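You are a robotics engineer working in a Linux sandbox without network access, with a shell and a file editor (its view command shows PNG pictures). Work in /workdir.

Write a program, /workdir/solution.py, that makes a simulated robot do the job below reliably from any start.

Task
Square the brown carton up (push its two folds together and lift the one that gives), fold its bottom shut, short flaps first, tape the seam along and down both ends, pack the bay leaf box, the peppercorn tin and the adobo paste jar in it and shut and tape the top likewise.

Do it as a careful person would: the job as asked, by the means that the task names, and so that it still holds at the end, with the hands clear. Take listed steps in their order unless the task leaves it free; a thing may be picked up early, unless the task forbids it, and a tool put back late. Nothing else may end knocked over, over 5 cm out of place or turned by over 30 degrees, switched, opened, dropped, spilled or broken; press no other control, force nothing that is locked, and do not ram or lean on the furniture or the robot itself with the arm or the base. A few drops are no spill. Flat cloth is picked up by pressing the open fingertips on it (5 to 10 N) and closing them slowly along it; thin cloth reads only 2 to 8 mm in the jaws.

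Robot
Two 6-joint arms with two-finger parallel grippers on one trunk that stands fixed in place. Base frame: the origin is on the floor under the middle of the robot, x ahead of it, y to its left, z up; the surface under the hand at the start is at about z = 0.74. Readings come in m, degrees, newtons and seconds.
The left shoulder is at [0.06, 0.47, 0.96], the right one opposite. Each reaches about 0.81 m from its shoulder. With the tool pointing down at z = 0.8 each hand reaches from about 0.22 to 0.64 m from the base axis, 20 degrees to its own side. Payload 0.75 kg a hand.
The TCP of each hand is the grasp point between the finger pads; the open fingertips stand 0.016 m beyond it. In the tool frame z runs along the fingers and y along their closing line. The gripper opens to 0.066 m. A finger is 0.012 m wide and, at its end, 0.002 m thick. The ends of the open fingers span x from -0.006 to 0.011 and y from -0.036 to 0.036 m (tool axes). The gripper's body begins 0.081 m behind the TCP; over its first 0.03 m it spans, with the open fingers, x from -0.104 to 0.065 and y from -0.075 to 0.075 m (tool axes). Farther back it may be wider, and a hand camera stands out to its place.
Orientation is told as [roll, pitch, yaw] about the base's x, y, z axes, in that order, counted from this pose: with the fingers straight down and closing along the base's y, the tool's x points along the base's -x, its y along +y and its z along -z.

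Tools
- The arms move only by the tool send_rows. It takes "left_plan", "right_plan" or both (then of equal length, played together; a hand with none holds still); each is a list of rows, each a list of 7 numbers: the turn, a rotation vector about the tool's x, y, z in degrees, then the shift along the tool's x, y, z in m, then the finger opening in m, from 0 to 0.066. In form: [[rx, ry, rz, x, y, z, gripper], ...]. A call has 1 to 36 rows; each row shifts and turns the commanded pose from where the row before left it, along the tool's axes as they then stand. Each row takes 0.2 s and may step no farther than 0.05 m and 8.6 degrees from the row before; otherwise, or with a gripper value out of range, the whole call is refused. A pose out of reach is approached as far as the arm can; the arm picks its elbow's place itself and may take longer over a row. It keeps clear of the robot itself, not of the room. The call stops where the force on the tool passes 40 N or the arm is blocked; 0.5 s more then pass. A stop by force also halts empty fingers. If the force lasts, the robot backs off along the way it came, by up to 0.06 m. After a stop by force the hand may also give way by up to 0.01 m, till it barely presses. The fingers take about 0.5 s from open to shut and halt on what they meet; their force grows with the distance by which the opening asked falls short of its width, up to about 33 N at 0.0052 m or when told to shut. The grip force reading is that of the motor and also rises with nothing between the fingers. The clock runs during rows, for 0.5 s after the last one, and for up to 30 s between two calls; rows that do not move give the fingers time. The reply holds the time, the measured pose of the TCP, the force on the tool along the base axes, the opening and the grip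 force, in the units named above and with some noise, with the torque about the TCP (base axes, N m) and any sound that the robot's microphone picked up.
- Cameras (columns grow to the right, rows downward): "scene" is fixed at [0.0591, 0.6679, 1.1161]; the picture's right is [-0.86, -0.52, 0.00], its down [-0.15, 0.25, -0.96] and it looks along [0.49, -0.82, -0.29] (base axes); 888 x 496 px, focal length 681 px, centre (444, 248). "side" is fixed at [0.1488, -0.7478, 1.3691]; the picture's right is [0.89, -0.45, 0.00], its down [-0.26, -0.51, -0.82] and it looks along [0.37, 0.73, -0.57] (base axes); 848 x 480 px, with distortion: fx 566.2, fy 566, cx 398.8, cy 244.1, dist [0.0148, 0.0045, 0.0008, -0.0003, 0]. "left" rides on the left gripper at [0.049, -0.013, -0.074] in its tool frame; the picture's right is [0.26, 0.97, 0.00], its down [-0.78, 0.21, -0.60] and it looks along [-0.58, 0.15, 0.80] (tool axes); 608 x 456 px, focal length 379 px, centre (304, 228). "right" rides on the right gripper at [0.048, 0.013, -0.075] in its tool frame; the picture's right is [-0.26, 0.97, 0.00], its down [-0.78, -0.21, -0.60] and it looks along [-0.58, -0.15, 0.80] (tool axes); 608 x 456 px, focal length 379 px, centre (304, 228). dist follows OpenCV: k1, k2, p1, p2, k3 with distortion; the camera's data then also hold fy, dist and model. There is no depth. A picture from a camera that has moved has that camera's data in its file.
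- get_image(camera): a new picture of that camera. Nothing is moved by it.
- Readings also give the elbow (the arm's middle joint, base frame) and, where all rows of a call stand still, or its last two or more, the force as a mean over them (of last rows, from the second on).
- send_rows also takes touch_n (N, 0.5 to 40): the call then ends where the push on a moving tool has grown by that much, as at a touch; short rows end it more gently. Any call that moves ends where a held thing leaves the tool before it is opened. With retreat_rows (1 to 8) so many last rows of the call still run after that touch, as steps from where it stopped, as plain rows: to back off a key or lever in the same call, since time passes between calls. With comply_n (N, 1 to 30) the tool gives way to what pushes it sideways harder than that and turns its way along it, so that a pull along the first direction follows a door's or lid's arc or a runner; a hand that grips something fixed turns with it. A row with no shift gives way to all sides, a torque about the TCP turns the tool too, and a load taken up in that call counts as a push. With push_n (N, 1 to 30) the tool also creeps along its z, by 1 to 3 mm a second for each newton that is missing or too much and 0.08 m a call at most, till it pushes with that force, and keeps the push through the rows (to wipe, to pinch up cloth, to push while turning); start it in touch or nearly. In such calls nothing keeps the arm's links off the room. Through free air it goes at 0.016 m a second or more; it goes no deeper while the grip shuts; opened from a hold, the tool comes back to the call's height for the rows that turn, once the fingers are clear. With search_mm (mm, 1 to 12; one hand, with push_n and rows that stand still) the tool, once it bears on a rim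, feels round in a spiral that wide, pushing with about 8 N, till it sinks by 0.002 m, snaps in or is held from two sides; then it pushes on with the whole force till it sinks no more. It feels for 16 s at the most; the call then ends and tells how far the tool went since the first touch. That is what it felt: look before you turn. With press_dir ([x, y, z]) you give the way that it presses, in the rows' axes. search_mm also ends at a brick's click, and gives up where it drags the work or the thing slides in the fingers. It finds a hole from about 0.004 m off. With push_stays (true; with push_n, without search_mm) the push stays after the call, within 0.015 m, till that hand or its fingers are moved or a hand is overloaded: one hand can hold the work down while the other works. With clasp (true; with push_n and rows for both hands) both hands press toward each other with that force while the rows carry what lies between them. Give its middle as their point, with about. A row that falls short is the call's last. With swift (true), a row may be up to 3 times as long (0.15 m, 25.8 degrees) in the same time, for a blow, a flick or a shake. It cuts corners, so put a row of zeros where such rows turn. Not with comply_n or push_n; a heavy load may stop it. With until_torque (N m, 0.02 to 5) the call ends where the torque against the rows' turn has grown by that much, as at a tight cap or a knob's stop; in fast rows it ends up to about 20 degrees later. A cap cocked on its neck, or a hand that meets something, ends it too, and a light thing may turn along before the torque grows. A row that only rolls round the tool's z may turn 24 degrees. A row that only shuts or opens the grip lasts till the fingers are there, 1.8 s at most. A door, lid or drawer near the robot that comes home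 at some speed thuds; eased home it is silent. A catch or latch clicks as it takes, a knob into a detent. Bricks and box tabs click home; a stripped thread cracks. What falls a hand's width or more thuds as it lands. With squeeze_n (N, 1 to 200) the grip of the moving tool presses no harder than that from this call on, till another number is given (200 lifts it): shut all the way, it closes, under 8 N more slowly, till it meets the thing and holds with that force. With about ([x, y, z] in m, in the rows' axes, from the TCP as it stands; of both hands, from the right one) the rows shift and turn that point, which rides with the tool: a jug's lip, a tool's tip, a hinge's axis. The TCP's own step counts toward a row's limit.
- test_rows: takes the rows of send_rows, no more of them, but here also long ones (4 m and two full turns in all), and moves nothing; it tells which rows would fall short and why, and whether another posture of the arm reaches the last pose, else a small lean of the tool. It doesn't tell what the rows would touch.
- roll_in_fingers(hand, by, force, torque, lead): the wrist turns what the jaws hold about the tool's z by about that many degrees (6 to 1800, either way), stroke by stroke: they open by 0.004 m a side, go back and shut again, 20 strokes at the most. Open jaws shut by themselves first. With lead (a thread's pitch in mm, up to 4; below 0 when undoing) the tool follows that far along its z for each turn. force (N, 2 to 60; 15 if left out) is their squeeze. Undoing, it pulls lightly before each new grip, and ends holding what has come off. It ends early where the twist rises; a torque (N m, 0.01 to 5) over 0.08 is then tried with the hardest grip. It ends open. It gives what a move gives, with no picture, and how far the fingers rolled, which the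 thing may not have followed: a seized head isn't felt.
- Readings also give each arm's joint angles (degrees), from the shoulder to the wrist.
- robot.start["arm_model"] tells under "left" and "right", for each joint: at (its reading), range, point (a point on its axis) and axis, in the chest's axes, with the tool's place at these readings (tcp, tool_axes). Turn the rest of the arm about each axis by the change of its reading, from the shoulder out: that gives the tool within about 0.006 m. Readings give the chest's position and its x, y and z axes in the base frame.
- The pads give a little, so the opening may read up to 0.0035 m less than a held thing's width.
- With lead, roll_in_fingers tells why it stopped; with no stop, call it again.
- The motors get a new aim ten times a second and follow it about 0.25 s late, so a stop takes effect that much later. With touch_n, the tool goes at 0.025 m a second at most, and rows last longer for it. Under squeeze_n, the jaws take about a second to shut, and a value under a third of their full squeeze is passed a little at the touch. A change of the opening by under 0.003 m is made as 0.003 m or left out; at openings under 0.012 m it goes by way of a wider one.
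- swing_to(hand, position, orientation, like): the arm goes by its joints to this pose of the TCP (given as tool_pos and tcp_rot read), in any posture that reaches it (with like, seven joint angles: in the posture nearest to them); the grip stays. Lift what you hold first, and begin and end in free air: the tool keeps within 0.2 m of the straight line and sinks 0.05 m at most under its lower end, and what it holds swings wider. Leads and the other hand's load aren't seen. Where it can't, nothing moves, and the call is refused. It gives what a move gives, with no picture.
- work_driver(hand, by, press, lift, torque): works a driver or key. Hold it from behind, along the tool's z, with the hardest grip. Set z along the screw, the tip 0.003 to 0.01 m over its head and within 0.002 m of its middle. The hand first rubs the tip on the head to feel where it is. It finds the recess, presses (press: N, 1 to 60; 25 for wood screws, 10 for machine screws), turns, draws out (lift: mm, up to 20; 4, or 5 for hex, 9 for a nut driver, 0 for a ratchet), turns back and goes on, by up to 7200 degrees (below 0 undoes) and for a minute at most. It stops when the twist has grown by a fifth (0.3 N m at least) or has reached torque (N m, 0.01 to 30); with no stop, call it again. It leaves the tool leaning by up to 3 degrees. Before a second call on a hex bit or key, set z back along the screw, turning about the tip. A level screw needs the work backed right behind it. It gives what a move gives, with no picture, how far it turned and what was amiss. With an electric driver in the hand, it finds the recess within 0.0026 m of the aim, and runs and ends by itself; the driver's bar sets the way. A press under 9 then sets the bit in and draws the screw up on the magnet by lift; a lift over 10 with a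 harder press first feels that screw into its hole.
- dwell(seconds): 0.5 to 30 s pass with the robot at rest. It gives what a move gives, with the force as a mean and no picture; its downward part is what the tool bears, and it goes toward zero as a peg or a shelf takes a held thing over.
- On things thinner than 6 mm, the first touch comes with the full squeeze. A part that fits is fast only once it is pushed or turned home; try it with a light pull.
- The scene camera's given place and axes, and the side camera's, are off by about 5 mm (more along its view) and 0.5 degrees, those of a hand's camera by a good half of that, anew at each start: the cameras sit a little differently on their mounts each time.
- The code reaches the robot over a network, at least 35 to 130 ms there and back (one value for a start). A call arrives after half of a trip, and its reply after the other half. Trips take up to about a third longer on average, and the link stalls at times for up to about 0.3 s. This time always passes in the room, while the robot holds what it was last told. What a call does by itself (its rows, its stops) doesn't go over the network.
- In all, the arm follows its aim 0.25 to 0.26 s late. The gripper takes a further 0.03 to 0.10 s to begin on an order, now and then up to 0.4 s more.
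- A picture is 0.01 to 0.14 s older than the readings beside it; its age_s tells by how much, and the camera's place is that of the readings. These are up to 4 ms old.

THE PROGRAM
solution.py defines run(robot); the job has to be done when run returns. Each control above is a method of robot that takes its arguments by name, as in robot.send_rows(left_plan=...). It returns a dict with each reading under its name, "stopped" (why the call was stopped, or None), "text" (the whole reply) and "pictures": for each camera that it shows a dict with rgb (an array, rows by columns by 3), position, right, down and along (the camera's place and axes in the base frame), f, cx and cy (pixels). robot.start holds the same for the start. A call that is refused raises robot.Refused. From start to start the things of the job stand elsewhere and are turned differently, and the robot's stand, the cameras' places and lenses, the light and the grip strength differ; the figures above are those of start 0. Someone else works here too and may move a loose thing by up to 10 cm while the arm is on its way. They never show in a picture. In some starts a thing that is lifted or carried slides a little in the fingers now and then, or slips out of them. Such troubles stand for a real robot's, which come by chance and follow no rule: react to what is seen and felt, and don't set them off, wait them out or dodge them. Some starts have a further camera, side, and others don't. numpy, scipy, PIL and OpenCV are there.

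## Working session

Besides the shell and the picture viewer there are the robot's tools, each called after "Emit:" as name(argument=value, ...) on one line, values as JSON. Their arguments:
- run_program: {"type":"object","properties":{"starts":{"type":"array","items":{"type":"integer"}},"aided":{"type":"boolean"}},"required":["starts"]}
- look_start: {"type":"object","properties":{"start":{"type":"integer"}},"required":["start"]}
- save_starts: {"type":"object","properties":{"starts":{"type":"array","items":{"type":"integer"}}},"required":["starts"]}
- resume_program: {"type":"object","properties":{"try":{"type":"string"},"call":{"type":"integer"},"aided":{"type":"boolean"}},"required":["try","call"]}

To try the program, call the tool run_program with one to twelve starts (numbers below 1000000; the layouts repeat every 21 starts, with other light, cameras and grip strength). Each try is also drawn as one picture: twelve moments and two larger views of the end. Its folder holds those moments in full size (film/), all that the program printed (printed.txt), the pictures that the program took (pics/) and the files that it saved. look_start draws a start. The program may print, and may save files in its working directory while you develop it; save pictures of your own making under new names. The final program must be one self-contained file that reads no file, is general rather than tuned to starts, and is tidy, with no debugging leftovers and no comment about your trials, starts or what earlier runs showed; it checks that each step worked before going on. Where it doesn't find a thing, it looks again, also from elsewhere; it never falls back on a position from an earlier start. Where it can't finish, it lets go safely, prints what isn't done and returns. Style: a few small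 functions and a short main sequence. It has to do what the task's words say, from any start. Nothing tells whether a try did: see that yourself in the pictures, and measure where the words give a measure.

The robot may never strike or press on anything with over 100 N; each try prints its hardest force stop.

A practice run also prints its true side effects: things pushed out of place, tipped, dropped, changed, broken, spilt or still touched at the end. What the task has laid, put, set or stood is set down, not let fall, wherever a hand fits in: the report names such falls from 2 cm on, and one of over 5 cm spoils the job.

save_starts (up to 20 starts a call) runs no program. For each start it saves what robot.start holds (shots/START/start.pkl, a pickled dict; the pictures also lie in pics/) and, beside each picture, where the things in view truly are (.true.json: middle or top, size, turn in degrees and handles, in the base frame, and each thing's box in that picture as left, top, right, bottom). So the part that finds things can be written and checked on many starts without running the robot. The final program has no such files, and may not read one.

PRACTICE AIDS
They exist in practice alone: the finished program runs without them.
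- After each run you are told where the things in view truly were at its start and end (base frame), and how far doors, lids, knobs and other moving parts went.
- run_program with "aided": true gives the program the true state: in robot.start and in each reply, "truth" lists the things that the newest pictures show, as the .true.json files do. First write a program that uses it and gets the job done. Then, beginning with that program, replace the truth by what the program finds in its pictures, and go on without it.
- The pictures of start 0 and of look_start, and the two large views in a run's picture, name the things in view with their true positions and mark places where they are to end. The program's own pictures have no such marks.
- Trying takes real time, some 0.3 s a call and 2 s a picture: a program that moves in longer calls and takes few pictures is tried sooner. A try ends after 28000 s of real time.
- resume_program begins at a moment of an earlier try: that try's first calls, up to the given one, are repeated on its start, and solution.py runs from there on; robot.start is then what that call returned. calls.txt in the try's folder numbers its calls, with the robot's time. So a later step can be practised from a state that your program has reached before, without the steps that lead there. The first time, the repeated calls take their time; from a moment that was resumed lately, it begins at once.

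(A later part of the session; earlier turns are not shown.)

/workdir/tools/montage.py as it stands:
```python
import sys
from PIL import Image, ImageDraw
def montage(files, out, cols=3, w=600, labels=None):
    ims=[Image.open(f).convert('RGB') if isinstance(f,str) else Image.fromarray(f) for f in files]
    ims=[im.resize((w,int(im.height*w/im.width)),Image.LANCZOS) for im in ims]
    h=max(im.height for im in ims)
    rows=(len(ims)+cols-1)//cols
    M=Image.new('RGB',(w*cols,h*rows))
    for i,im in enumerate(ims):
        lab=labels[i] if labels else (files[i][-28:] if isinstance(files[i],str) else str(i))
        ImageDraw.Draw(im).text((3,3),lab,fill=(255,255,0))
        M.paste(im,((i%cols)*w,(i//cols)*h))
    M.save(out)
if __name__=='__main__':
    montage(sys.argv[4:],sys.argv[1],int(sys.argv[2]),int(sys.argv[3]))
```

```bash
cd /workdir; cat src/f_flaps.py src/g_tape.py; cat dev/harness.py dev/f0.py dev/e20.py; cat mk.sh lg last tools/dryf.sh
```

```text
# ---------------------------------------------------------------- folding the flaps

def on_flap(rim, inward, angle, radius, along=0):
    """A point on the outer face of the flap that folds toward inward, and the way a push folds it."""
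    is_short = abs(inward @ rim.u) > 0.5
    hinge = rim.at(0, along, -0.0037) - inward * 0.111 if is_short else rim.at(along, 0) - inward * 0.076
    normal = inward * cosd(angle) - Z * sind(angle)
    return hinge + (inward * sind(angle) + Z * cosd(angle)) * radius - normal * 0.002, normal


def crease_force(angle):
    """The push near its edge that a new long flap takes; a short one takes two thirds of it."""
    return np.interp(angle, (0, 15, 25, 36, 52), (0, 8, 8, 6.5, 5))


def pad_on(point, inward, across, push=NONE, lean=0, gap=0.03):
    """Fingers down, with the end of the outer pad on a flap."""
    axes = frame(-inward * sind(lean) - Z * cosd(lean), across)
    return with_tip(point + (inward * cosd(lean) - Z * sind(lean)) * gap / 2, axes, gap, push)


def left_on_short(rim, angle, share=1):
    point, normal = on_flap(rim, rim.u, angle, np.interp(angle, (20, 80), (0.058, 0.05)))
    return with_tip(point, pointing(rim.yaw, 66), 0, normal * 0.62 * crease_force(angle) * share)


def right_on_short(rim, inward, angle, share=1):
    point, normal = on_flap(rim, inward, angle, np.interp(angle, (30, 90), (0.062, 0.05)), 0.01)
    return pad_on(point, inward, -rim.v, normal * 0.62 * crease_force(angle) * share)


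def fold_short_flaps(rig, rim):
    """Folds both at once, so that the light carton stays put, then bends each past level."""
    left, right = rig.left, rig.right
    both = lambda angle, share=1: (left_on_short(rim, angle, share), right_on_short(rim, -rim.u, angle, share))
    rig.move(*[arm.swing(*raised(pose, 0.06)[:3], EASY_WRIST) for arm, pose in zip(rig.arms, both(-18))])
    rig.go(*both(-18))
    rig.settle(left, right)
    show('ready')
    for angles in (np.arange(-12, 31, 3), np.arange(33, 81, 3)):
        rig.move(*zip(*[both(angle) for angle in angles]))
        show('short')
    rig.move(left=[left_on_short(rim, angle, 0) for angle in range(72, 0, -8)])
    rig.go(raised(left_on_short(rim.moved(u=-0.1), 0), 0.05), None)
    show('left off')
    for inward, first in ((-rim.u, 81), (rim.u, 24)):
        if first < 80:
            start = right_on_short(rim, inward, first, 0)
            rig.move(right=right.line(raised(start, 0.04), start, step=0.02))
        rig.move(right=[right_on_short(rim, inward, angle, np.interp(angle, (40, 80), (0, 1.2)))
                        for angle in range(first, 116, 4)])
        rig.wait(6)
        show('deep')
        rig.move(right=[right_on_short(rim, inward, angle, 0) for angle in range(105, 40, -8)])
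        rig.go(None, raised(right_on_short(rim, inward, 45, 0), 0.06))
        show('back')


def wedging(rim, depth, grip, force=0):
    axes = frame(-Z * cosd(7) - rim.v * sind(7), -rim.v)
    return with_tip(rim.at(0, 0.028, -depth), axes, grip, -Z * force)


def left_on_near(rim, angle, share=1):
    point, normal = on_flap(rim, rim.v, angle, 0.063, -0.008)
    axes = pointing(-42, np.interp(angle, (0, 40, 70), (68, 62, 58)))
    return with_tip(point, axes, 0, normal * 1.1 * crease_force(angle) * share)


def fold_near_flap(rig, rim):
    """The right hand's fingers, wedged between the short flaps, hold them down till the near flap traps them."""
    left, right = rig.left, rig.right
    rig.move(left=left.swing(*raised(left_on_near(rim, -30), 0.1)[:3], EASY_WRIST),
             right=right.swing(*wedging(rim, -0.12, 0.048)[:3], EASY_WRIST))
    rig.move(left=left.line(left_on_near(rim, -20)),
             right=right.line(wedging(rim, -0.035, 0.048), wedging(rim, -0.012, 0.048)))
    rig.settle(left, right)
    grip = OPEN
    rig.go(None, wedging(rim, -0.012, grip))
    show('open')
    for depth in np.arange(-0.008, 0.029, 0.004):
        if right.opening < grip - 0.007:
            grip = right.opening + 0.004
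        rig.go(None, wedging(rim, depth, grip, np.interp(depth, (-0.008, -0.004, 0.004, 0.012, 0.028), (4, 8, 11, 10, 5))))
        show('wedge')
    wedged = right.pose
    rig.follow([(left_on_near(rim, angle), wedged) for angle in (0, 5, 10, 15, 20, 26, 33, 40, 48, 56, 64, 72)],
               (V(1, 1, 1), V(1, 1, 0)))
    rig.wait(2)
    rig.move([left_on_near(rim, angle, 0) for angle in range(65, -11, -6)], [wedged])
    rig.move(right=right.line(wedging(rim, 0.022, 0.03), wedging(rim, -0.11, 0.03), step=0.012))
    show('out')


def bracing(rim, gap=0, force=0):
    return with_tip(rim.at(-0.012, -0.0775 - gap, -0.012), pointing(-42, 68), 0, rim.v * force)


def right_on_far(rim, angle, gap=0.03):
    point, normal = on_flap(rim, -rim.v, angle, np.interp(angle, (50, 90), (0.064, 0.052)), -0.005)
    push = normal * 0.9 * crease_force(angle) - Z * np.interp(angle, (0, 15, 45, 80, 90), (0, 4, 1, 1, 3.5))
    return pad_on(point, -rim.v, -rim.u, push, np.interp(angle, (50, 80), (0, -12)), gap)


def holding(rim, angle=90, down=8):
    """The left hand's near finger on the near flap; when that is level, its far finger is on the far flap."""
    point, normal = on_flap(rim, rim.v, angle, np.interp(angle, (40, 90), (0.062, 0.047)), -0.085)
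    axes = pointing(rim.yaw + 20, 48)
    push = normal * np.interp(angle, (30, 90), (0, 6)) - Z * down
    return with_tip(point, axes, OPEN, push, V(0.007, -OPEN / 2, 0.016))


def fold_long_flaps(rig, rim):
    """Folds the far flap against the bracing left hand, which then shuts the near one and holds both."""
    left, right = rig.left, rig.right
    above = raised(right_on_far(rim, -10), 0.04)
    rig.move(left=left.line(bracing(rim, 0.02)), right=right.line(above, right_on_far(rim, -10)))
    rig.settle(left, right)
    rig.follow([(bracing(rim, 0, 0.9 * crease_force(angle) * cosd(angle)), right_on_far(rim, angle))
                for angle in (0, 5, 10, 15, 22, 30, 40, 50, 60, 70, 80)])
    rig.go(bracing(rim), right_on_far(rim, 90), 0.007)
    rig.go(None, right_on_far(rim, 90, 0), 0.005)
    away = bracing(rim, 0.03)
    rig.move(left=left.line(away, (away[0] + V(0, 0.12, 0.12),)))
    ready = holding(rim, 25, 0)
    rig.move(left=left.swing(ready[0] + V(0, 0.06, 0.08), ready[1], OPEN, EASY_WRIST))
    rig.move(left=left.line(raised(ready, 0.03), ready))
    rig.settle(left)
    show('left ready')
    rig.move(left=[holding(rim, angle, 0) for angle in range(27, 91, 3)])
    rig.go(holding(rim), None)
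    show('held')
    rig.move(right=right.line(raised(right.pose, 0), raised(right.pose, 0.1), step=0.012))
    show('out')


# ---------------------------------------------------------------- taping

ROLLER, HANDLE = V(0.141, -0.0505, 0), V(-0.048, -0.02, 0)      # in the gun's frame
GUN_LOAD = (0.48, V(-0.055, 0.015, 0.04))


def pivoting(gun, angle, grip=0):
    """The hand on the handle when the gun is raised by an angle about its nose, which rests on the table."""
    return gun.at(*HANDLE) + gun.axes @ V(1 - cosd(angle), 0, sind(angle)) * 0.19, gun.axes @ DOWN, grip, NONE


def take_gun(rig, gun):
    """Grips the handle from above and lets the gun swing in the fingers till it bears on the hand."""
    arm, grasp = rig.right, pivoting(gun, 0, 0.05)
    rig.move(right=arm.swing(*raised(grasp, 0.12)[:3], EASY_WRIST))
    rig.go(None, raised(grasp, 0.04))
    rig.settle(arm)
    rig.go(None, grasp, 0.012)
    rig.settle(arm)
    rig.move(right=[pivoting(gun, 0)] * 3)
    show('shut', 1)
    arm.load = (0.25, NONE)
    rig.move(right=[pivoting(gun, angle) for angle in range(4, 41, 4)])
    arm.load = GUN_LOAD
    rig.go(None, raised(arm.pose, 0.1), 0.015)


def lay_gun_down(rig, gun):
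    arm = rig.right
    arm.lever = NONE
    rig.move(right=arm.swing(*raised(pivoting(gun, 44), 0.1)[:3], EASY_WRIST))
    rig.go(None, raised(pivoting(gun, 44), 0.02), 0.02)
    rig.settle(arm)
    rig.go(None, pivoting(gun, 44), 0.007)
    arm.load = (0.25, NONE)
    rig.move(right=[pivoting(gun, angle) for angle in range(41, -1, -3)])
    arm.load = (0, NONE)
    rig.go(None, pivoting(gun, 0))
    show('laid', 1)
    rig.move(right=[pivoting(gun, 0, 0.05)] * 3)
    rig.go(None, raised(arm.pose, 0.14), 0.02)


def rolling(rim, held, u, z, push=NONE):
    """The hand's pose for the gun, nose down, with its roller over the seam's line."""
    origin, axes = held
    tool = frame(-rim.v, -Z * cosd(2) + rim.u * sind(2)) @ axes.T
    return with_tip(rim.at(u, 0, z), tool, 0, push, origin + axes @ ROLLER)


def tape_half(rig, rim, held):
    """Rolls tape up the right end wall and along the seam to past its middle."""
    arm = rig.right
    arm.lever = held[0] + held[1] @ ROLLER
    at = lambda *where: rolling(rim, held, *where)
    rig.move(right=arm.swing(*at(0.2, 0.04)[:3], EASY_WRIST))
    rig.go(None, at(0.145, -0.045), 0.02)
    rig.settle(arm)
    rig.move(right=arm.line(at(0.132, -0.045), at(0.1255, -0.045, -9 * rim.u), step=0.005))
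    show('wall', 1)
    rig.go(None, at(0.1255, -0.018, Z - 9 * rim.u), 0.004)
    show('up', 1)
    rig.go(None, at(0.145, -0.018), 0.006)
    rig.move(right=arm.line(at(0.145, 0.03), at(0.105, 0.03), step=0.02))
    rig.settle(arm)
    rig.go(None, at(0.105, 0.014, -6 * Z), 0.005)
    show('top', 1)
    rig.go(None, at(-0.02, 0.014, -rim.u - 6 * Z), 0.006)
    show('rolled', 1)
    rig.move(right=arm.line(at(-0.02, 0.03), at(0.02, 0.07), at(0.2, 0.07), step=0.015))
    show('off', 1)


def take_hold(rig, rim):
    arm = rig.left
    rig.move(left=arm.swing(*raised(holding(rim), 0.08)[:3], EASY_WRIST))
    rig.go(raised(holding(rim), 0.015), None)
    rig.settle(arm)
    rig.go(holding(rim), None, 0.005)


def let_go(rig, rim):
    rig.move(left=rig.left.line(raised(holding(rim), 0), raised(holding(rim.moved(u=-0.06)), 0.08), step=0.015))


import os, pickle, time, traceback
np.set_printoptions(precision=4, suppress=True, linewidth=170)
START = int(os.getcwd().split('start')[-1].split('_')[0])
DRY = False
LOG = open('log.txt', 'w')
def say(*a):
    print(*a, file=LOG, flush=True)
class Spy:
    def __init__(s, robot, first=0):
        s.robot = robot; s.start = robot.start; s.Refused = robot.Refused; s.n = first; s.log = []; s.truth = {}; s.rig = None; s.rep = robot.start; s.note('start', {}, robot.start)
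    def note(s, name, kw, rep):
        for t in rep.get('truth', []): s.truth[t['name'].replace('brown carton ', '')] = dict(t, call=s.n)
        if 'left_tool_pos' in rep: s.rep = rep
        arms = {a.side: pickle.loads(pickle.dumps(a.__dict__)) for a in (s.rig.left, s.rig.right)} if s.rig else None
        s.log.append(dict(call=s.n, name=name, kw={k: v for k, v in kw.items() if 'plan' not in k}, arms=arms,
                          rep={k: ({c: {a: b for a, b in p.items() if a != 'rgb'} for c, p in v.items()} if k == 'pictures' else v) for k, v in rep.items()}))
        if name not in ('start', 'get_image'):
            for line in rep['text'].split('\n'):
                if line.strip() and not line.startswith(('t:', 'left_', 'right_', 'chest', 'left joints', 'right joints', 'truth', 'stops so far')): say('    call', s.n, line[:230])
    def __getattr__(s, name):
        def call(**kw):
            rep = getattr(s.robot, name)(**kw); s.n += 1; s.note(name, kw, rep); return rep
        return call
def pics(*cams):
    for c in cams:
        if c != 'side' or 'side' in SIDE: SPY.get_image(camera=c)
    say('    pics', SPY.n, cams)
def show(tag='', gun=False):
    T = SPY.truth; g = lambda n: T.get(n, {}).get('now'); c = T.get('brown carton', {}); r = SPY.rig
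    f = lambda v: '/'.join('-' if x is None else f'{x:.0f}' for x in v)
    out = [f"[{SPY.n}] {tag} t={SPY.rep['t']:.0f}"] + [f"{a.side[0]}:e{f((a.at[0] - a.goal[0]) * 1000)} F{f(a.force)} o{a.opening * 1000:.0f}" + (f' J{f(np.degrees(a.reading - a.target))}' if np.abs(a.reading - a.target).max() > 0.1 else '') for a in (r.left, r.right)]
    out += ['w', g('left wall'), 'b', f([g(n + ' bottom flap') for n in ('left', 'right', 'front', 'back')]), 't', f([g(n + ' top flap') for n in ('left', 'right', 'front', 'back')]), f(V(*c.get('centre', (0, 0, 0))) * 1000), f([c.get('yaw'), c.get('tilt')])]
    if gun and 'red tape gun' in T:
        t = T['red tape gun']; p, R = r.right.at
        a, b = R.T @ (V(*t['centre']) - p), R.T @ (V(*t['handles'][0]) - p) if 'handles' in t else V(0, 0, 0)
        out += ['| gun', t['centre'], t['yaw'], t['tilt'], 'in hand', f(a * 1000), f(b * 1000), 'old' if t['call'] != SPY.n else '', 'M', SPY.rep['right_moment']]
    say(*out)
def checkpoint(name, **state):
    r = SPY.rig
    r.move(left=[r.left.pose]) if SPY.log[-1]['name'] == 'get_image' else None
    pickle.dump(dict(call=SPY.n, arms={a.side: a.__dict__ for a in (r.left, r.right)}, truth=SPY.truth, side=SIDE, state=state), open(f'ck_{name}.pkl', 'wb'))
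    say('CHECKPOINT', name, SPY.n)
def run(robot):
    global SPY, SIDE
    ck = pickle.load(open(f'/workdir/runs/{RESUME[0]}/ck_{RESUME[1]}.pkl', 'rb')) if RESUME else None
    SPY = Spy(robot, ck['call'] if ck else 0); rig = SPY.rig = Rig(SPY); SIDE = ck['side'] if ck else list(robot.start['pictures'])
    if ck:
        SPY.truth = {**ck['truth'], **SPY.truth}
        for a in (rig.left, rig.right):
            a.__dict__.update(ck['arms'][a.side])
            if RESUME[0] < '021': a.trim[:] = 0
    try: main(rig, rig.left, rig.right, **(ck['state'] if ck else {}))
    except Exception: say(*[l for l in traceback.format_exc().split('\n') if 'File' in l or 'Error' in l or 'Trouble' in l][-5:])
    finally: pickle.dump(SPY.log, open('log.pkl', 'wb'))
RESUME = None
def carton():
    T = SPY.truth; c = T['brown carton']; B = turn(Z, c['yaw']); return V(*c['centre'][:2], TABLE), B
def box_truth():
    """Centre of the box from its walls."""
    T = SPY.truth; new = [n for n in ('brown carton', 'back wall', 'left wall', 'right wall') if T[n]['call'] == SPY.n]
    c = lambda n: V(*T[n]['centre']); say('   ', new, *[c(n) for n in ('brown carton', 'back wall', 'left wall', 'right wall')])
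    return (c('left wall') + c('right wall')) / 2, unit(c('right wall') - c('left wall'))
def live(h, dry=(0.415, -0.157, -107)):
    if DRY: return V(*dry[:2], TABLE + h), turn(Z, dry[2])
    g = lambda n: V(*SPY.truth[n]['centre']); c = (g('left wall') + g('right wall')) / 2
    return V(*c[:2], TABLE + h), frame(Z, g('right wall') - g('left wall'))
def truth_site(site):
    if DRY: return site
    g = lambda n: V(*SPY.truth[n]['centre']); c = (g('left wall') + g('right wall')) / 2; d = g('right wall') - g('left wall')
    if d @ site.u < 0: d = -d
    return Site(V(*c[:2], TABLE), site.yaw + math.degrees(math.atan2(d @ site.v, d @ site.u)))
EYES = {'left': V(-0.14, 0.26, 0.34), 'right': V(-0.09, -0.32, 0.34)}
def eye_pose(arm, site, height):
    d = EYES[arm.side]; return looking(arm.side, site.place + d, site.at(0, 0, height), math.degrees(math.atan2(-d[1], -d[0])))
def see_box(rig, site, height, arms=None):
    arms = arms or rig.arms
    rig.move(**{a.side: a.swing(*eye_pose(a, site, height), OPEN, EASY_WRIST) for a in arms})
    for a in arms: rig.look(a)
    new = truth_site(site); show('seen'); say('      box', new.place[:2], '%.1f' % new.yaw, 'off', (site.axes.T @ (new.place - site.place) * 1000).round()[:2], '%.1f' % (new.yaw - site.yaw)); return new
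def see_gun(rig, gun):
    view_from(rig, rig.right, gun.place + V(-0.06, 0, 0.3), gun.place, 0)
    if DRY: return gun
    t = SPY.truth['red tape gun']; say('      gun', t['centre'], t['yaw'], t['tilt']); return Site(t['centre'], t['yaw'])
def see_held(rig, lean=41):
    R = rig.right; R_ = rig.look(R)
    if DRY: G = frame(X * sind(lean) - Z * cosd(lean), -X).T; return -G @ HANDLE, G
    t = SPY.truth['red tape gun']; p, A = R.at; a, b = A.T @ (V(*t['centre']) - p), A.T @ (V(*t['handles'][0]) - p)
    d = unit(a - b); z = unit(np.cross(d, Y)); G = frame(z, d) @ turn(Z, -math.degrees(math.atan2(18, 93.5)))
    say('    gun in hand', a, 'lean %.1f skew %.1f' % (math.degrees(math.atan2(G[2, 0], -G[0, 0])), math.degrees(math.asin(G[1, 0]))), 'roller', a + G @ ROLLER, t['call'] == SPY.n)
    return a, G
class State: pass
def stages(rig, todo, state):
    S = State(); S.__dict__.update({k: Site(*v[1:]) if isinstance(v, tuple) and v[0] == 'site' else v for k, v in state.items()})
    names = [n for n, _ in todo]; first = names.index(RESUME[1]) + 1 if RESUME and RESUME[1] in names else 0
    for name, f in todo[first:]:
        f(S); checkpoint(name, **{k: ('site', v.place, v.yaw) if isinstance(v, Site) else v for k, v in S.__dict__.items()})
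        if name == STOP and not DRY: break
STOP = None
RESUME = ('054_start10', 'b_short'); STOP = 'b_held'
WORK = Site(V(0.41, -0.18, TABLE), -98)
def main(rig, L, R, **state):
    def st_slide(S):
        flat = Site(S.o, S.yaw); goal = Site(V(0.40, -0.11, TABLE), -95)
        t = SPY.truth.get('red tape gun'); S.gun = Site(t['centre'], t['yaw']) if t else Site(V(0.456, -0.5, 0.769), -9)
        slide(rig, flat, goal, 0.075, 0.009, 12)
        view_from(rig, R, (0.3, -0.22, 1.08), goal.at(0.07, 0), 90)
        S.flat = goal if DRY else Site(V(*SPY.truth['brown carton']['centre'][:2], TABLE), SPY.truth['brown carton']['yaw']); say(S.flat.place, S.flat.yaw)
    def st_square(S): S.box = see_box(rig, square(rig, S.flat), 0.08)
    def st_turn(S): tumble(rig, S.box, WORK, 'lying', 'lying'); S.box = see_box(rig, WORK, 0.126)
    def face(p, h):
        rim = lambda S: S.box.moved(z=h)
        def short(S): fold_short_flaps(rig, rim(S)); S.box = see_box(rig, S.box, h - 0.05)
        def near(S): fold_near_flap(rig, rim(S)); S.box = truth_site(S.box)
        def held(S): fold_long_flaps(rig, rim(S)); S.box = see_box(rig, S.box, h - 0.05, [R])
        def gun(S): S.gun = see_gun(rig, S.gun); take_gun(rig, S.gun); S.held = see_held(rig)
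        def tape(S): tape_half(rig, rim(S), S.held); let_go(rig, rim(S))
        def down(S): lay_gun_down(rig, S.gun); S.box = see_box(rig, S.box, h - 0.05)
        def spin_(S): slide(rig, S.box, WORK.moved(yaw=-180), 0.095, h + 0.002, 15); S.box = see_box(rig, WORK, h - 0.05)
        def hold(S): take_hold(rig, rim(S))
        return [(p + n, f) for n, f in (('short', short), ('near', near), ('held', held), ('gun', gun), ('tape', tape), ('down', down), ('spin', spin_), ('hold', hold), ('gun2', gun), ('tape2', tape), ('down2', down))]
    def st_turn2(S): tumble(rig, S.box, WORK, 'inverted', 'inverted'); S.box = see_box(rig, WORK, 0.08)
    def st_turn3(S): tumble(rig, S.box, WORK, 'lying', 'again'); S.box = see_box(rig, WORK, 0.08)
    stages(rig, [('slid', st_slide), ('sq', st_square), ('inv', st_turn), *face('b_', 0.177), ('side', st_turn2), ('upright', st_turn3), *face('t_', 0.105)], state)
#!/bin/sh
cd /workdir; cat src/[a-x]_*.py dev/harness.py dev/f0.py dev/$1.py > solution.py; python3 -c "import ast;ast.parse(open('solution.py').read())"
#!/bin/sh
cd /workdir; d=$(ls -d runs/*${1:-start}* | tail -1); echo $d; sed -e 's/ o0//g' $d/log.txt | cut -c1-${2:-190}
#!/bin/sh
# last N cols width : montage of the last N pictures of the newest run
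cd /workdir; python3 tools/montage.py view/a.png ${2:-2} ${3:-600} $(ls $(ls -d runs/*${4:-start}* | tail -1)/pics/*.png | tail -$1)
#!/bin/sh
# dry run; only the tight moves
cd /workdir; python3 tools/dry.py ${1:-10} v | cut -c1-130 | awk '{ if ($0 ~ / wx /) { split($0,a," "); if (a[5]>0.58 || a[7]<0.15 || a[15]<20 || a[17]>11) print } else print }' | head -${2:-40}
```

```bash
cd /workdir; sed -i "1s/.*/RESUME = ('055_start10', 'b_held'); STOP = 'b_spin'/" dev/e20.py; ./mk.sh e20; cat tools/lib.py | head -80; cat tools/dry.py; ls runs | tail -15; ls shots | tr '\n' ' '
```

```text
import sys, pickle, json, glob, time
sys.path.insert(0,'/workdir/tools')
for _f in sorted(glob.glob('/workdir/src/[a-x]_*.py')): exec(compile(open(_f).read(),_f,'exec'))
np.set_printoptions(precision=4, suppress=True, linewidth=170)
from montage import montage
def layout(s):
    T={}
    for f in glob.glob(f'/workdir/shots/{s}/pics/*.true.json'):
        for t in json.load(open(f))['things']: T[t['name'].replace('brown carton ','')]=t
    i=T['inside']; B=turn(Z,i['yaw']); c=V(*i['top'][:2],TABLE)+B@V(0,0.0447,0)
    return T,c,i['yaw']
def rectify(view,o,ea,eb,ra,rb,res,grid=0.01,gamma=0.7):
    a=np.arange(ra[0],ra[1],res); b=np.arange(rb[1],rb[0],-res); A,B=np.meshgrid(a,b)
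    u=view.pixels(o+A[...,None]*ea+B[...,None]*eb).astype(np.float32)
    im=cv2.remap(view.rgb,u[...,0],u[...,1],cv2.INTER_CUBIC); im=(255*(np.clip(im,0,255)/255.)**gamma).astype(np.uint8)
    if grid:
        ov=im.copy()
        for k in range(int(np.ceil(ra[0]/grid)),int(ra[1]/grid)+1):
            x=int(round((k*grid-ra[0])/res)); cv2.line(ov,(x,0),(x,len(b)),(0,255,255) if k%5==0 else (0,90,255),1)
        for k in range(int(np.ceil(rb[0]/grid)),int(rb[1]/grid)+1):
            y=int(round((rb[1]-k*grid)/res)); cv2.line(ov,(0,y),(len(a),y),(0,255,255) if k%5==0 else (0,90,255),1)
        im=cv2.addWeighted(im,0.7,ov,0.3,0)
        for k in range(int(np.ceil(ra[0]/grid/5)),int(ra[1]/grid/5)+1): cv2.putText(im,str(int(round(k*5000*grid))),(int((k*5*grid-ra[0])/res),12),0,0.45,(255,255,0))
        for k in range(int(np.ceil(rb[0]/grid/5)),int(rb[1]/grid/5)+1): cv2.putText(im,str(int(round(k*5000*grid))),(0,int((rb[1]-k*5*grid)/res)),0,0.45,(255,255,0))
    return im
def loadpic(f):
    p=json.load(open(f.replace('.png','.json'))); p={k:np.array(v) if isinstance(v,list) else v for k,v in p.items()}; p['rgb']=cv2.imread(f)[...,::-1].copy(); return p
class FakeArm:
    def __init__(s,side,pic,errors,opening=OPEN,near=None):
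        s.side=side; s.errors=errors; s.opening=opening; place,axes=mount(side)
        R=np.column_stack([pic['right'],pic['down'],pic['along']])@axes.T; U,_,W=np.linalg.svd(R); R=U@W
        s.reading=near if near is not None else inverse(side,pic['position']-R@place,R)
# kinematic dry run of solution.py with a fake robot: catches errors and unreachable poses
import sys,os,pickle,json,glob,types
import numpy as np
start=int(sys.argv[1]); os.makedirs(f'/tmp/dry_start{start}',exist_ok=True); os.chdir(f'/tmp/dry_start{start}')
G={}; exec(compile(open('/workdir/solution.py').read(),'solution.py','exec'),G); globals().update({k:v for k,v in G.items() if k[0]!='_'})
T={}
for f in glob.glob(f'/workdir/shots/{start%21}/pics/*.true.json'):
    for t in json.load(open(f))['things']: T[t['name']]=t
try: T.update(json.load(open(f'/workdir/layouts/{start%21}.json')))
except Exception: pass
i=T['brown carton inside']; c=V(*i['top'][:2],TABLE)+turn(Z,i['yaw'])@V(0,0.0447,0)
T.setdefault('brown carton',dict(name='brown carton',centre=list(c),yaw=i['yaw']))
g=c+turn(Z,i['yaw'])@V(.26,0,0)-Y*.14; T.setdefault('red tape gun',dict(name='red tape gun',centre=[g[0],g[1],.769],yaw=0,tilt=0,handles=[[g[0]-.093,g[1]-.02,.769]]))
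T['brown carton left wall']['now']=50
class Fake:
    Refused=Exception
    def __init__(s): s.start=pickle.load(open(f'/workdir/shots/{start%21}/start.pkl','rb')); s.start['truth']=[] if RESUME else list(T.values()); s.t=0
    def rep(s):
        r=dict(s.start,stopped=None,text='',t=s.t,pictures={})
        for a in (G['SPY'].rig.left,G['SPY'].rig.right):
            p,R=forward(a.side,a.target); h=a.side
            r[h+'_tool_pos']=p; r[h+'_tcp_rot']=Rotation.from_matrix(R@DOWN).as_euler('xyz',degrees=True); r[h+'_joint angles']=np.insert(np.degrees(a.target*JOINT_SIGNS[h]),2,0); r[h+'_opening']=a.grip
        return r
    def send_rows(s,**kw): s.t+=0.5+0.2*len(kw.get('left_plan') or kw['right_plan']); return s.rep()
    def swing_to(s,**kw): return s.rep()
    def dwell(s,seconds): return s.rep()
    def get_image(s,camera): return dict(pictures={camera:s.start['pictures'][camera]},text='',stopped=None)
def cal(rig):
    rig.move(left=park(rig.left)); view_from(rig, rig.right, (0.3, -.24, 1.17), V(.42,-.24,TABLE), 90)
    for arm in (rig.right, rig.left):
        for eye, roll in CALIBRATION_VIEWS[arm.side]: view_from(rig, arm, eye, c+0.07*turn(Z,i['yaw'])@X, roll)
        rig.move(**{arm.side: park(arm)})
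    return c,i['yaw'],np.zeros(1)
G['calibrate']=cal
G['DRY']=True
if len(sys.argv)>2:
    old=Rig.move
    def move(rig,left=None,right=None,**o):
        for a,path in ((rig.left,left),(rig.right,right)):
            if not path: continue
            q=a.target+a.errors[:6]; Q=[q]; W=[]
            for k in path:
                q1=inverse(a.side,k[0],k[1],q)
                if q1 is None: print('   unreachable',a.side,k[0],'span',np.linalg.norm(k[0]-k[1][:,2]*HAND-SHOULDER[a.side]).round(3)); break
                q=q1; Q.append(q); W.append(k[0]-k[1][:,2]*HAND)
            Q=np.degrees(Q); W=np.array(W).reshape(-1,3)
            if len(W): print(G['SPY'].n,sys._getframe(1).f_lineno,a.side[0],'span %.3f'%np.linalg.norm(W-SHOULDER[a.side],axis=1).max(),'wx %.2f wz %.2f'%(W[:,0].min(),W[:,2].min()),' '.join(f'{x:.0f}>{y:.0f}' for x,y in zip(Q[0,2:],Q[-1,2:])),'min|j5| %.0f'%np.abs(Q[:,4]).min(),'jump %.0f'%np.abs(np.diff(Q,axis=0)).max())
        return old(rig,left,right,**o)
    Rig.move=move
G['run'](Fake()); print(start,open('log.txt').read().strip().split('\n')[-1][:150], G['SPY'].rep['t'])
041_start10
042_start10
043_start10
044_start10
045_start10
046_start10
047_start10
048_start10
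049_start10
050_start10
051_start10
052_start10
053_start10
054_start10
055_start10
0 1 10 11 12 13 14 15 16 17 18 19 2 20 21 27 3 4 48 5 6 7 8 9 
```

Emit:
resume_program(try="055_start10", call=166, aided=true)

```text
start 10: the program ran to its end; ended at 388 s after 48 calls; force stops 0; side effects: none; picture: runs/056_start10/film.png
truly, at the start (base frame, m): brown carton middle [0.423, -0.038, 0.742], turned -91.0 degrees; bay leaf box middle [0.579, 0.196, 0.762], turned -166.0 degrees; brown carton inside top [0.379, -0.037, 0.818], turned -91.0 degrees; peppercorn tin middle [0.565, 0.275, 0.764], turned -170.0 degrees; adobo paste jar middle [0.55, 0.353, 0.764], turned -170.0 degrees; pink tray middle [0.565, 0.275, 0.747], turned -170.0 degrees; brown carton left bottom flap middle [0.339, -0.001, 0.748], turned to 0.0 degrees (shut 90.0, open 0.0); brown carton front bottom flap middle [0.335, -0.036, 0.742], turned to 0.0 degrees (shut 90.0, open 0.0); brown carton left wall middle [0.424, -0.003, 0.748], turned to 2.0 degrees (shut 90.0, open 0.0); brown carton back bottom flap middle [0.332, -0.186, 0.751], turned to 0.0 degrees (shut 90.0, open 0.0); brown carton right bottom flap middle [0.335, -0.221, 0.744], turned to -0.0 degrees (shut 90.0, open 0.0); brown carton back wall middle [0.421, -0.188, 0.751], turned to 178.0 degrees (shut 90.0, open 0.0); brown carton left top flap middle [0.509, -0.004, 0.748], turned to 0.0 degrees (shut 90.0, open 0.0); brown carton right wall middle [0.42, -0.223, 0.744], turned to 2.0 degrees (shut 90.0, open 0.0); brown carton front top flap middle [0.512, -0.039, 0.742], turned to 0.0 degrees (shut 90.0, open 0.0); brown carton back top flap middle [0.51, -0.189, 0.751], turned to 0.0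 degrees (shut 90.0, open 0.0)
truly, at the end (base frame, m): brown carton middle [0.523, -0.028, 0.866], turned 156.0 degrees; bay leaf box middle [0.579, 0.196, 0.762], turned -166.0 degrees; brown carton inside top [0.492, -0.098, 0.911], turned 156.0 degrees; peppercorn tin middle [0.565, 0.275, 0.764], turned -170.0 degrees; adobo paste jar middle [0.55, 0.353, 0.764], turned -170.0 degrees; brown carton right bottom flap middle [0.424, -0.068, 0.915], turned to 87.4 degrees (shut 90.0, open 0.0); brown carton right wall middle [0.389, -0.053, 0.866], turned to 89.6 degrees (shut 90.0, open 0.0); brown carton front bottom flap middle [0.511, -0.055, 0.94], turned to 52.7 degrees (shut 90.0, open 0.0); brown carton back bottom flap middle [0.473, -0.14, 0.94], turned to 52.7 degrees (shut 90.0, open 0.0); brown carton right top flap middle [0.388, -0.053, 0.781], turned to -1.3 degrees (shut 90.0, open 0.0); brown carton back wall middle [0.46, -0.168, 0.866], turned to 90.4 degrees (shut 90.0, open 0.0); red tape gun middle [0.459, -0.472, 0.769], turned -10.0 degrees; brown carton left bottom flap middle [0.559, -0.127, 0.915], turned to 87.4 degrees (shut 90.0, open 0.0); brown carton front top flap middle [0.52, -0.033, 0.777], turned to 9.1 degrees (shut 90.0, open 0.0); brown carton back top flap middle [0.459, -0.171, 0.778], turned to -4.0 degrees (shut 90.0, open 0.0); brown carton left wall middle [0.594, -0.143, 0.866], turned to 89.6 degrees (shut 90.0, open 0.0)
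truly, parts that move: brown carton left bottom flap turns from 90 (shut) to 0 (open) degrees: 0 at the start, 0 to 96.6 on the way, 87.4 at the end; brown carton front bottom flap turns from 90 (shut) to 0 (open) degrees: 0 at the start, 0 to 90.3 on the way, 52.7 at the end; brown carton left wall turns from 90 (shut) to 0 (open) degrees: 2 at the start, 2 to 91.6 on the way, 89.6 at the end; brown carton back bottom flap turns from 90 (shut) to 0 (open) degrees: 0 at the start, -0.1 to 90.3 on the way, 52.7 at the end; brown carton right bottom flap turns from 90 (shut) to 0 (open) degrees: -0 at the start, -0 to 97.6 on the way, 87.4 at the end; brown carton back wall turns from 90 (shut) to 0 (open) degrees: 178 at the start, 88.4 to 178 on the way, 90.4 at the end; brown carton left top flap turns from 90 (shut) to 0 (open) degrees: 0 at the start, 0 to 1.8 on the way, 1.4 at the end; brown carton right wall turns from 90 (shut) to 0 (open) degrees: 2 at the start, 2 to 91.6 on the way, 89.6 at the end
```

```bash
cd /workdir; ./lg start 230
```

```text
runs/056_start10
      gun [0.456, -0.462, 0.769] -9.0 0
[173] shut t=305 l:e5/1/-1 F-0/1/24 o66 r:e-1/2/-2 F0/1/4 o22 w 89.5 b 90/90/90/86 t 0/-0/-1/7 341/-182/866 -100/90 | gun [0.456, -0.466, 0.769] -7.0 0 in hand -50/14/-2 44/-5/-2  M [0.0, -0.11, 0.07]
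    gun in hand [-0.0445  0.0109  0.0368] lean 39.8 skew -1.6 roller [-0.1518 -0.0435  0.1262] True
CHECKPOINT b_gun 177
[183] wall t=322 l:e6/1/-2 F-1/1/24 o66 r:e-3/7/5 F-5/-10/-8 o22 w 89.5 b 90/90/90/85 t 0/-0/-1/6 341/-182/866 -100/90 | gun [0.38, -0.364, 1.016] -76.0 91 in hand -49/21/36 23/3/-25  M [-0.43, 0.03, 0.14]
    call 184 heard: rip
[184] up t=324 l:e6/1/-2 F-1/4/23 o66 r:e-3/10/3 F1/-1/-10 o22 w 89.5 b 90/90/90/85 t 0/-0/-1/6 341/-182/866 -100/90 | gun [0.38, -0.362, 1.042] -82.0 91 in hand -48/22/35 22/3/-24  M [-0.53, -0.06, 0.18]
[187] top t=328 l:e6/1/-2 F-1/2/23 o66 r:e1/2/-7 F-0/1/1 o22 w 89.5 b 90/90/90/84 t 0/-0/-1/6 341/-182/866 -100/90 | gun [0.386, -0.353, 1.065] -96.0 90 in hand -49/22/35 21/3/-25  M [0.07, 0.18, -0.17]
    call 188 heard: rip
[188] rolled t=333 l:e12/6/-1 F-0/5/24 o66 r:e11/-20/-9 F-7/-18/-8 o28 J-2/1/1/-2/1/-8 w 91.6 b 90/90/90/84 t 0/-0/-1/7 337/-178/869 -102/90 | gun [0.411, -0.278, 1.078] -109.0 79 in hand -47/42/29 21/-4/-20  M [-1.53, 0.09, 0.37]
    call 189 heard: snap
[189] off t=338 l:e5/1/-2 F0/1/23 o66 r:e3/-2/-2 F7/5/2 o22 w 91.6 b 90/90/90/53 t 0/-0/2/3 331/-179/866 -102/90 | gun [0.369, -0.448, 1.119] -119.0 89 in hand -57/20/37 16/5/-22  M [-0.07, 0.07, -0.15]
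CHECKPOINT b_tape 190
[196] laid t=354 l:e1/3/2 F6/-6/-1 o66 r:e-5/0/-3 F2/-1/10 o22 w 90.2 b 87/87/53/49 t 0/-0/1/2 339/-165/866 -105/90 | gun [0.459, -0.472, 0.769] -10.0 0 in hand -57/12/-4 36/-4/-3  M [0.32, 0.29, -0.06]
[201] seen t=361 l:e2/3/1 F6/-11/1 o66 r:e-2/-1/-8 F8/-0/1 o66 w 90.2 b 87/87/53/49 t 0/-0/1/2 339/-165/866 -105/90
      box [ 0.4135 -0.185 ] -105.3 off [-10.  -5.] -5.5
CHECKPOINT b_down 202
[207] pressed t=369 l:e1/4/2 F4/-8/0 o66 r:e0/1/-0 F0/-0/31 o65 w 90.0 b 90/90/90/90 t 0/-0/2/1 340/-163/866 -105/90
[209] slid t=378 l:e1/4/3 F3/-6/-0 o66 r:e-16/11/-4 F-17/-12/24 o66 w 87.6 b 90/90/90/90 t 2/-4/20/-17 515/-22/862 158/90
[213] seen t=387 l:e1/3/2 F5/-8/1 o66 r:e1/0/-4 F8/-2/3 o66 w 89.6 b 87/87/53/53 t 1/-1/9/-4 523/-28/866 156/90
      box [ 0.4915 -0.098 ] -23.7 off [-93.  69.] 74.3
CHECKPOINT b_spin 214
```

View /workdir/runs/056_start10/film.png

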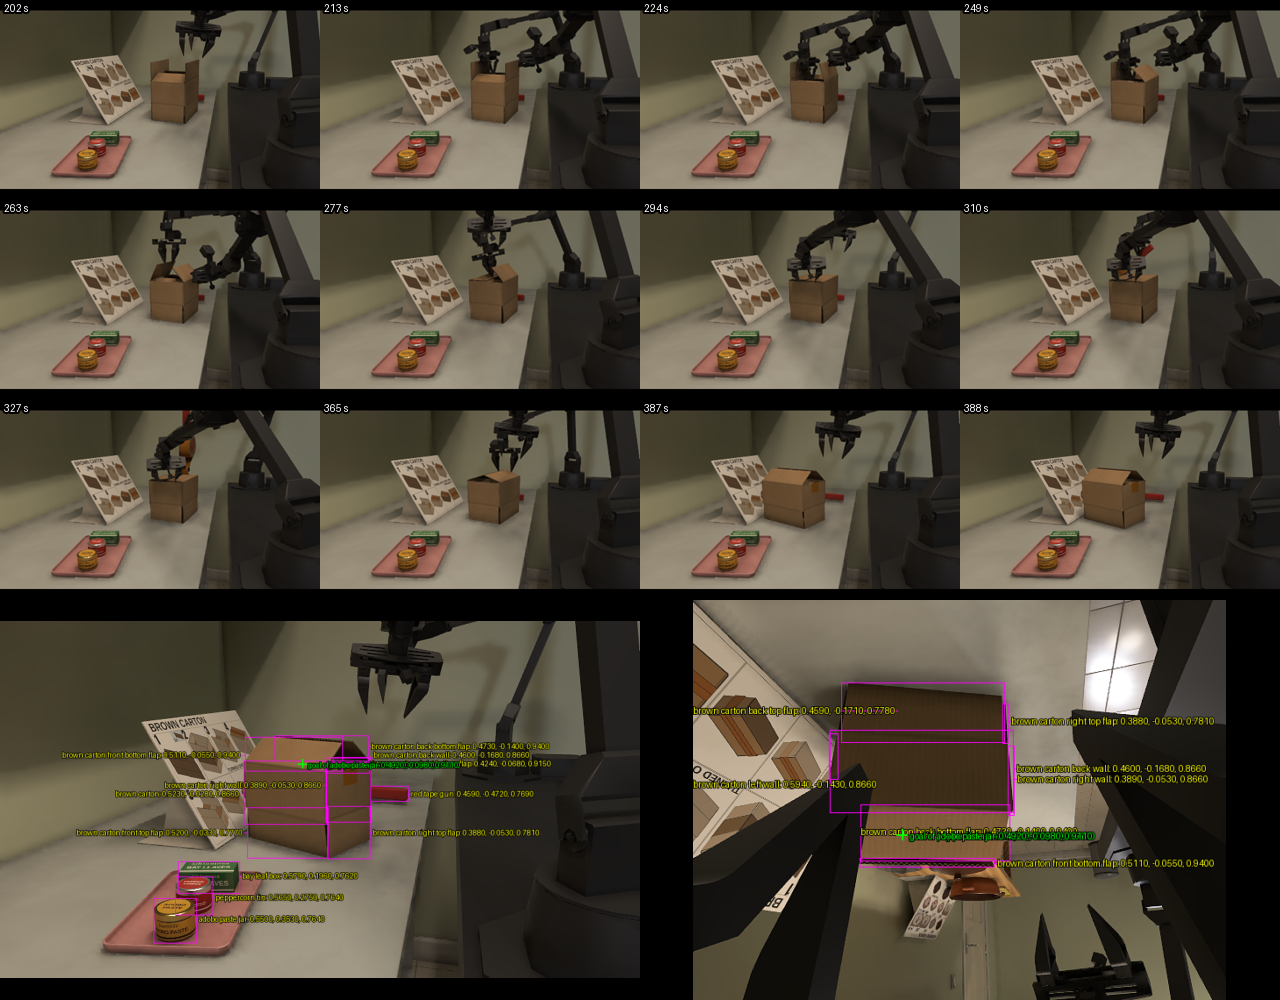

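```bash
cd /workdir; ls runs/056_start10/pics runs/056_start10/film; python3 tools/montage.py view/a.png 2 608 runs/056_start10/pics/{199,200,211,212}*.png 2>/dev/null || ./last 4 2 608; ls old; grep -n "rip\|snap" runs/0[34]*/log.txt | head -40
```

```text
runs/056_start10/film:
00_202s.png
01_213s.png
02_224s.png
03_249s.png
04_263s.png
05_277s.png
06_294s.png
07_310s.png
08_327s.png
09_365s.png
10_387s.png
11_388s.png

runs/056_start10/pics:
206_right.json
206_right.png
214_right.json
214_right.png
241_left.json
241_left.png
242_right.json
242_right.png
255_left.json
255_left.png
256_right.json
256_right.png
core.py
drv.py
drv0.py
e1.py
e10.py
e11.py
e12.py
e13.py
e14.py
e15.py
e16.py
e17.py
e18.py
e19.py
e2.py
e3.py
e4.py
e5.py
e6.py
e7.py
e8.py
e9.py
f0.py
lib0.py
runs/034_start10/log.txt:3:[159] z 24 grip 0.0 t=273 l:e-2/0/8 F2/-0/-1 o0 r:e-1/-1/-1 F7/6/4 o66 w 87.4 b 60/62/-0/-0 t 0/-0/1/1 343/-131/866 -107/90
runs/034_start10/log.txt:4:[160] z 20 grip 0.1 t=274 l:e-2/0/8 F1/-1/-0 o0 r:e-0/-0/2 F2/2/4 o66 w 87.4 b 60/62/-0/-0 t 0/-0/1/1 343/-131/866 -107/90
runs/034_start10/log.txt:5:[161] z 16 grip 0.1 t=275 l:e-2/0/8 F2/-0/-1 o0 r:e-0/0/-1 F2/2/3 o66 w 87.3 b 60/65/-0/-0 t 0/-0/1/1 342/-133/866 -107/90
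runs/034_start10/log.txt:6:[162] z 12 grip 0.0 t=276 l:e-2/0/8 F1/-0/-2 o0 r:e-0/1/-2 F2/2/6 o66 w 87.3 b 60/68/-0/-0 t 0/-0/1/1 341/-134/866 -107/90
runs/034_start10/log.txt:7:[163] z 8 grip 0.1 t=276 l:e-2/0/8 F0/-1/-1 o0 r:e0/1/0 F2/-0/11 o64 w 87.3 b 62/70/-0/-0 t 0/-0/1/1 342/-134/866 -107/90
runs/034_start10/log.txt:8:[164] z 4 grip 0.2 t=277 l:e-2/0/8 F1/-0/-1 o0 r:e1/1/3 F1/0/14 o63 w 87.4 b 62/71/-0/-0 t 0/-0/0/2 343/-134/866 -107/90
runs/034_start10/log.txt:9:[165] z 0 grip 0.0 t=278 l:e-1/-0/8 F2/-0/-1 o0 r:e2/1/5 F4/2/18 o61 w 87.5 b 64/73/-0/-0 t 0/-0/-0/2 343/-135/866 -107/90
runs/034_start10/log.txt:10:[166] z -4 grip 0.0 t=279 l:e-1/-0/8 F1/-0/-1 o0 r:e2/1/7 F4/1/19 o60 w 87.5 b 65/74/-0/-0 t 0/-0/-0/2 343/-135/866 -107/90
runs/034_start10/log.txt:11:[167] z -8 grip 0.0 t=280 l:e-1/-0/8 F1/-0/-1 o0 r:e4/0/10 F2/-1/22 o60 w 87.6 b 66/75/-0/-0 t 0/-0/-1/3 345/-135/866 -107/90
runs/034_start10/log.txt:12:[168] z -12 grip 0.1 t=280 l:e-1/-0/8 F1/-0/-0 o0 r:e4/1/13 F1/-2/22 o59 w 87.7 b 67/76/-0/-0 t 0/-0/-2/4 345/-135/866 -107/90
runs/034_start10/log.txt:13:[169] z -16 grip 0.1 t=281 l:e-1/-0/8 F1/-2/-0 o0 r:e5/0/15 F-0/-2/24 o58 w 87.7 b 68/78/-0/-0 t 0/-0/-2/4 346/-135/866 -107/90
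runs/034_start10/log.txt:14:[170] z -20 grip 0.1 t=282 l:e-1/-0/8 F2/-1/-0 o0 r:e6/0/17 F0/-2/26 o56 w 87.8 b 70/80/-0/-0 t 0/-0/-3/4 347/-135/866 -107/90
runs/043_start10/log.txt:45:    call 264 heard: rip
runs/043_start10/log.txt:50:    call 266 heard: rip
runs/044_start10/log.txt:7:    call 277 heard: snap
runs/046_start10/log.txt:11:    call 262 heard: rip
runs/046_start10/log.txt:14:    call 264 heard: rip
runs/046_start10/log.txt:17:    call 267 heard: snap
runs/046_start10/log.txt:20:    call 272 heard: rip
runs/046_start10/log.txt:23:    call 274 heard: rip
runs/046_start10/log.txt:26:    call 277 heard: snap
runs/046_start10/log.txt:29:    call 280 heard: rip
runs/046_start10/log.txt:32:    call 282 heard: rip
runs/046_start10/log.txt:38:    call 289 heard: rip
runs/046_start10/log.txt:41:    call 291 heard: rip
runs/046_start10/log.txt:44:    call 293 heard: rip
runs/046_start10/log.txt:47:    call 295 heard: rip
runs/047_start10/log.txt:3:    call 290 heard: rip, rip
runs/048_start10/log.txt:3:    call 290 heard: rip, rip
runs/048_start10/log.txt:12:    call 301 heard: rip, rip, rip, rip
runs/048_start10/log.txt:18:    call 306 heard: snap
```

```bash
cd /workdir; python3 tools/montage.py view/a.png 2 608 runs/056_start10/pics/{241,242,255,256}*.png; cut -c1-210 runs/046_start10/log.txt | sed -n 5,50p; cut -c1-210 runs/048_start10/log.txt
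```

```text
[255] press -92 4 t=392 l:e20/9/0 F2/7/16 o66 r:e-1/1/2 F-5/-8/-10 o22 w 87.4 b 90/90/90/90 t 0/-0/4/-0 329/-195/866 -98/90
      roller [126.   1. -44.] phi -93 side -0 lean 41 skew 0 box [ 0.405  -0.2085]
[257] up t=394 l:e20/9/0 F1/7/15 o66 r:e-1/2/-1 F1/-2/-12 o22 w 87.4 b 90/90/90/90 t 0/-0/4/-0 329/-195/866 -98/90
      roller [127.   1. -20.] phi -93 side 0 lean 41 skew 1 box [ 0.405  -0.2085]
    pics 261 ('side',)
    gun in hand [-0.0481  0.022   0.0366] lean 40.5 skew 0.4 roller [-0.1556 -0.0274  0.1284] True
    call 262 heard: rip
[263] press -92 7 t=399 l:e20/9/0 F1/6/16 o66 r:e-1/2/-1 F-7/-9/-8 o22 w 87.4 b 90/90/90/90 t 0/-0/4/-0 329/-195/866 -98/90
      roller [124.   0. -46.] phi -93 side 0 lean 41 skew 2 box [ 0.405  -0.2085]
    call 264 heard: rip
[265] up t=401 l:e20/9/0 F1/6/15 o66 r:e-2/5/-3 F-0/-3/-12 o22 w 87.4 b 90/90/90/90 t 0/-0/4/-0 329/-195/866 -98/90
      roller [126.  -0. -22.] phi -94 side 0 lean 42 skew 3 box [ 0.405  -0.2085]
    call 267 heard: snap
    pics 271 ('side',)
    gun in hand [-0.048   0.0218  0.0375] lean 41.3 skew 0.8 roller [-0.1544 -0.0267  0.1311] True
    call 272 heard: rip
[273] press -92 10 t=408 l:e20/9/0 F2/6/15 o66 r:e-2/5/5 F-6/-11/-9 o23 w 87.4 b 90/90/90/90 t 0/-0/4/-0 329/-195/866 -98/90
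      roller [124.   2. -41.] phi -93 side 1 lean 42 skew 4 box [ 0.405  -0.2085]
    call 274 heard: rip
[275] up t=410 l:e21/9/0 F2/7/16 o66 r:e-3/8/0 F0/-4/-12 o23 w 87.4 b 90/90/90/90 t 0/-0/4/-0 329/-195/866 -98/90
      roller [123.   2. -19.] phi -94 side 1 lean 43 skew 6 box [ 0.405  -0.2085]
    call 277 heard: snap
    pics 279 ('side',)
    gun in hand [-0.0478  0.0226  0.0394] lean 42.6 skew 1.7 roller [-0.1526 -0.0238  0.1358] True
    call 280 heard: rip
[281] press -80 13 t=416 l:e20/9/0 F1/6/16 o66 r:e-2/6/1 F-6/-7/-7 o23 w 87.4 b 90/90/90/90 t 0/-0/4/-0 329/-195/866 -98/90
      roller [126.   1. -48.] phi -82 side 1 lean 44 skew 7 box [ 0.405 -0.209]
    call 282 heard: rip
[283] up t=418 l:e21/9/0 F2/6/16 o66 r:e-2/8/-3 F0/-4/-11 o24 w 87.4 b 90/90/90/90 t 0/-0/4/-0 329/-195/866 -98/90
      roller [123.  -3. -23.] phi -82 side -1 lean 43 skew 7 box [ 0.405 -0.209]
    pics 287 ('side',)
    gun in hand [-0.0505  0.0213  0.0424] lean 43.4 skew 0.4 roller [-0.1533 -0.0282  0.1394] True
CHECKPOINT over 288
    call 289 heard: rip
[290] top 0.085 2 t=425 l:e20/9/0 F3/4/15 o66 r:e1/-1/0 F-6/-6/-7 o22 w 87.4 b 90/90/90/90 t 0/-0/4/-0 329/-195/866 -98/90
      roller [85.  3. 14.] phi -95 side 0 lean 44 skew 0 box [ 0.405 -0.209]
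    call 291 heard: rip
[292] top 0.06 4 t=426 l:e20/9/0 F2/5/15 o66 r:e3/-0/0 F-4/-7/-4 o22 w 87.4 b 90/90/90/90 t 0/-0/4/-0 329/-195/866 -98/90
      roller [57.  3. 14.] phi -94 side -0 lean 43 skew -0 box [ 0.4045 -0.209 ]
    call 293 heard: rip
[294] top 0.035 6 t=428 l:e20/9/0 F2/4/16 o66 r:e3/-1/0 F-5/-7/-2 o22 w 87.4 b 90/90/90/90 t 0/-0/4/-0 329/-195/866 -98/90
      roller [36.  5. 14.] phi -96 side 0 lean 44 skew 0 box [ 0.4045 -0.209 ]
    call 295 heard: rip
[296] top 0.01 9 t=430 l:e20/9/0 F2/6/15 o66 r:e4/-2/1 F-4/-8/4 o22 w 87.4 b 90/90/90/90 t 0/-0/4/-0 329/-195/866 -98/90
      roller [15.  4. 14.] phi -96 side -0 lean 43 skew 1 box [ 0.4045 -0.209 ]
    pics 289 ('side',)
    gun in hand [-0.0507  0.022   0.042 ] lean 43.1 skew 0.1 roller [-0.1537 -0.0282  0.1385] True
    call 290 heard: rip, rip
[291] half t=426 l:e20/9/0 F1/5/15 o66 r:e2/-0/1 F-6/-6/-2 o22 w 87.4 b 90/90/90/90 t 0/-0/4/-0 329/-195/866 -98/90
      roller [20.  3. 14.] phi -93 side -0 lean 43 skew 0 box [ 0.4045 -0.209 ]
[293] left off t=429 l:e-1/-1/-1 F9/-10/-1 o66 r:e2/0/1 F-3/-4/-1 o22 w 87.4 b 90/90/90/90 t 0/-0/2/2 331/-195/866 -98/90
      roller [18.  1. 14.] phi -92 side -0 lean 43 skew -0 box [ 0.407 -0.209]
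[298] left on t=437 l:e2/-1/-1 F-0/-0/23 o66 r:e2/1/0 F-2/-3/0 o22 w 87.4 b 90/90/90/90 t 0/-0/0/4 334/-196/866 -98/90
      roller [15. -2. 15.] phi -91 side -0 lean 43 skew -1 box [ 0.4095 -0.2095]
    pics 299 ('scene',)
CHECKPOINT half 300
    call 301 heard: rip, rip, rip, rip
[302] end t=443 l:e3/-1/-2 F-1/2/25 o66 r:e3/-2/1 F-6/-14/-3 o22 w 87.4 b 90/90/90/90 t 0/-0/0/4 334/-196/866 -98/90
      roller [-104.   -1.   14.] phi -101 side -0 lean 43 skew 0 box [ 0.4095 -0.2095]
    pics 303 ('scene',)
[305] wall t=446 l:e3/-1/-2 F-1/2/23 o66 r:e5/-4/3 F10/22/4 o22 w 87.4 b 90/90/90/90 t 0/-0/0/4 334/-196/866 -98/90
      roller [-135.   -8.   -9.] phi -97 side -3 lean 40 skew -4 box [ 0.41   -0.2095]
    call 306 heard: snap
[307] down t=448 l:e3/-1/-2 F-0/1/23 o66 r:e6/-3/9 F7/20/6 o23 w 87.4 b 90/90/90/90 t 0/-0/0/4 334/-196/866 -98/90
      roller [-143.   -8.  -31.] phi -95 side -2 lean 40 skew -6 box [ 0.41   -0.2095]
    pics 308 ('scene',)
[310] off t=450 l:e3/-1/-2 F0/3/23 o66 r:e1/-2/2 F-10/-20/-14 o22 w 87.4 b 90/90/90/90 t 0/-0/0/4 334/-196/866 -98/90
      roller [-146.   -7.   21.] phi -97 side -1 lean 42 skew -3 box [ 0.41   -0.2095]
    pics 311 ('scene',)
```

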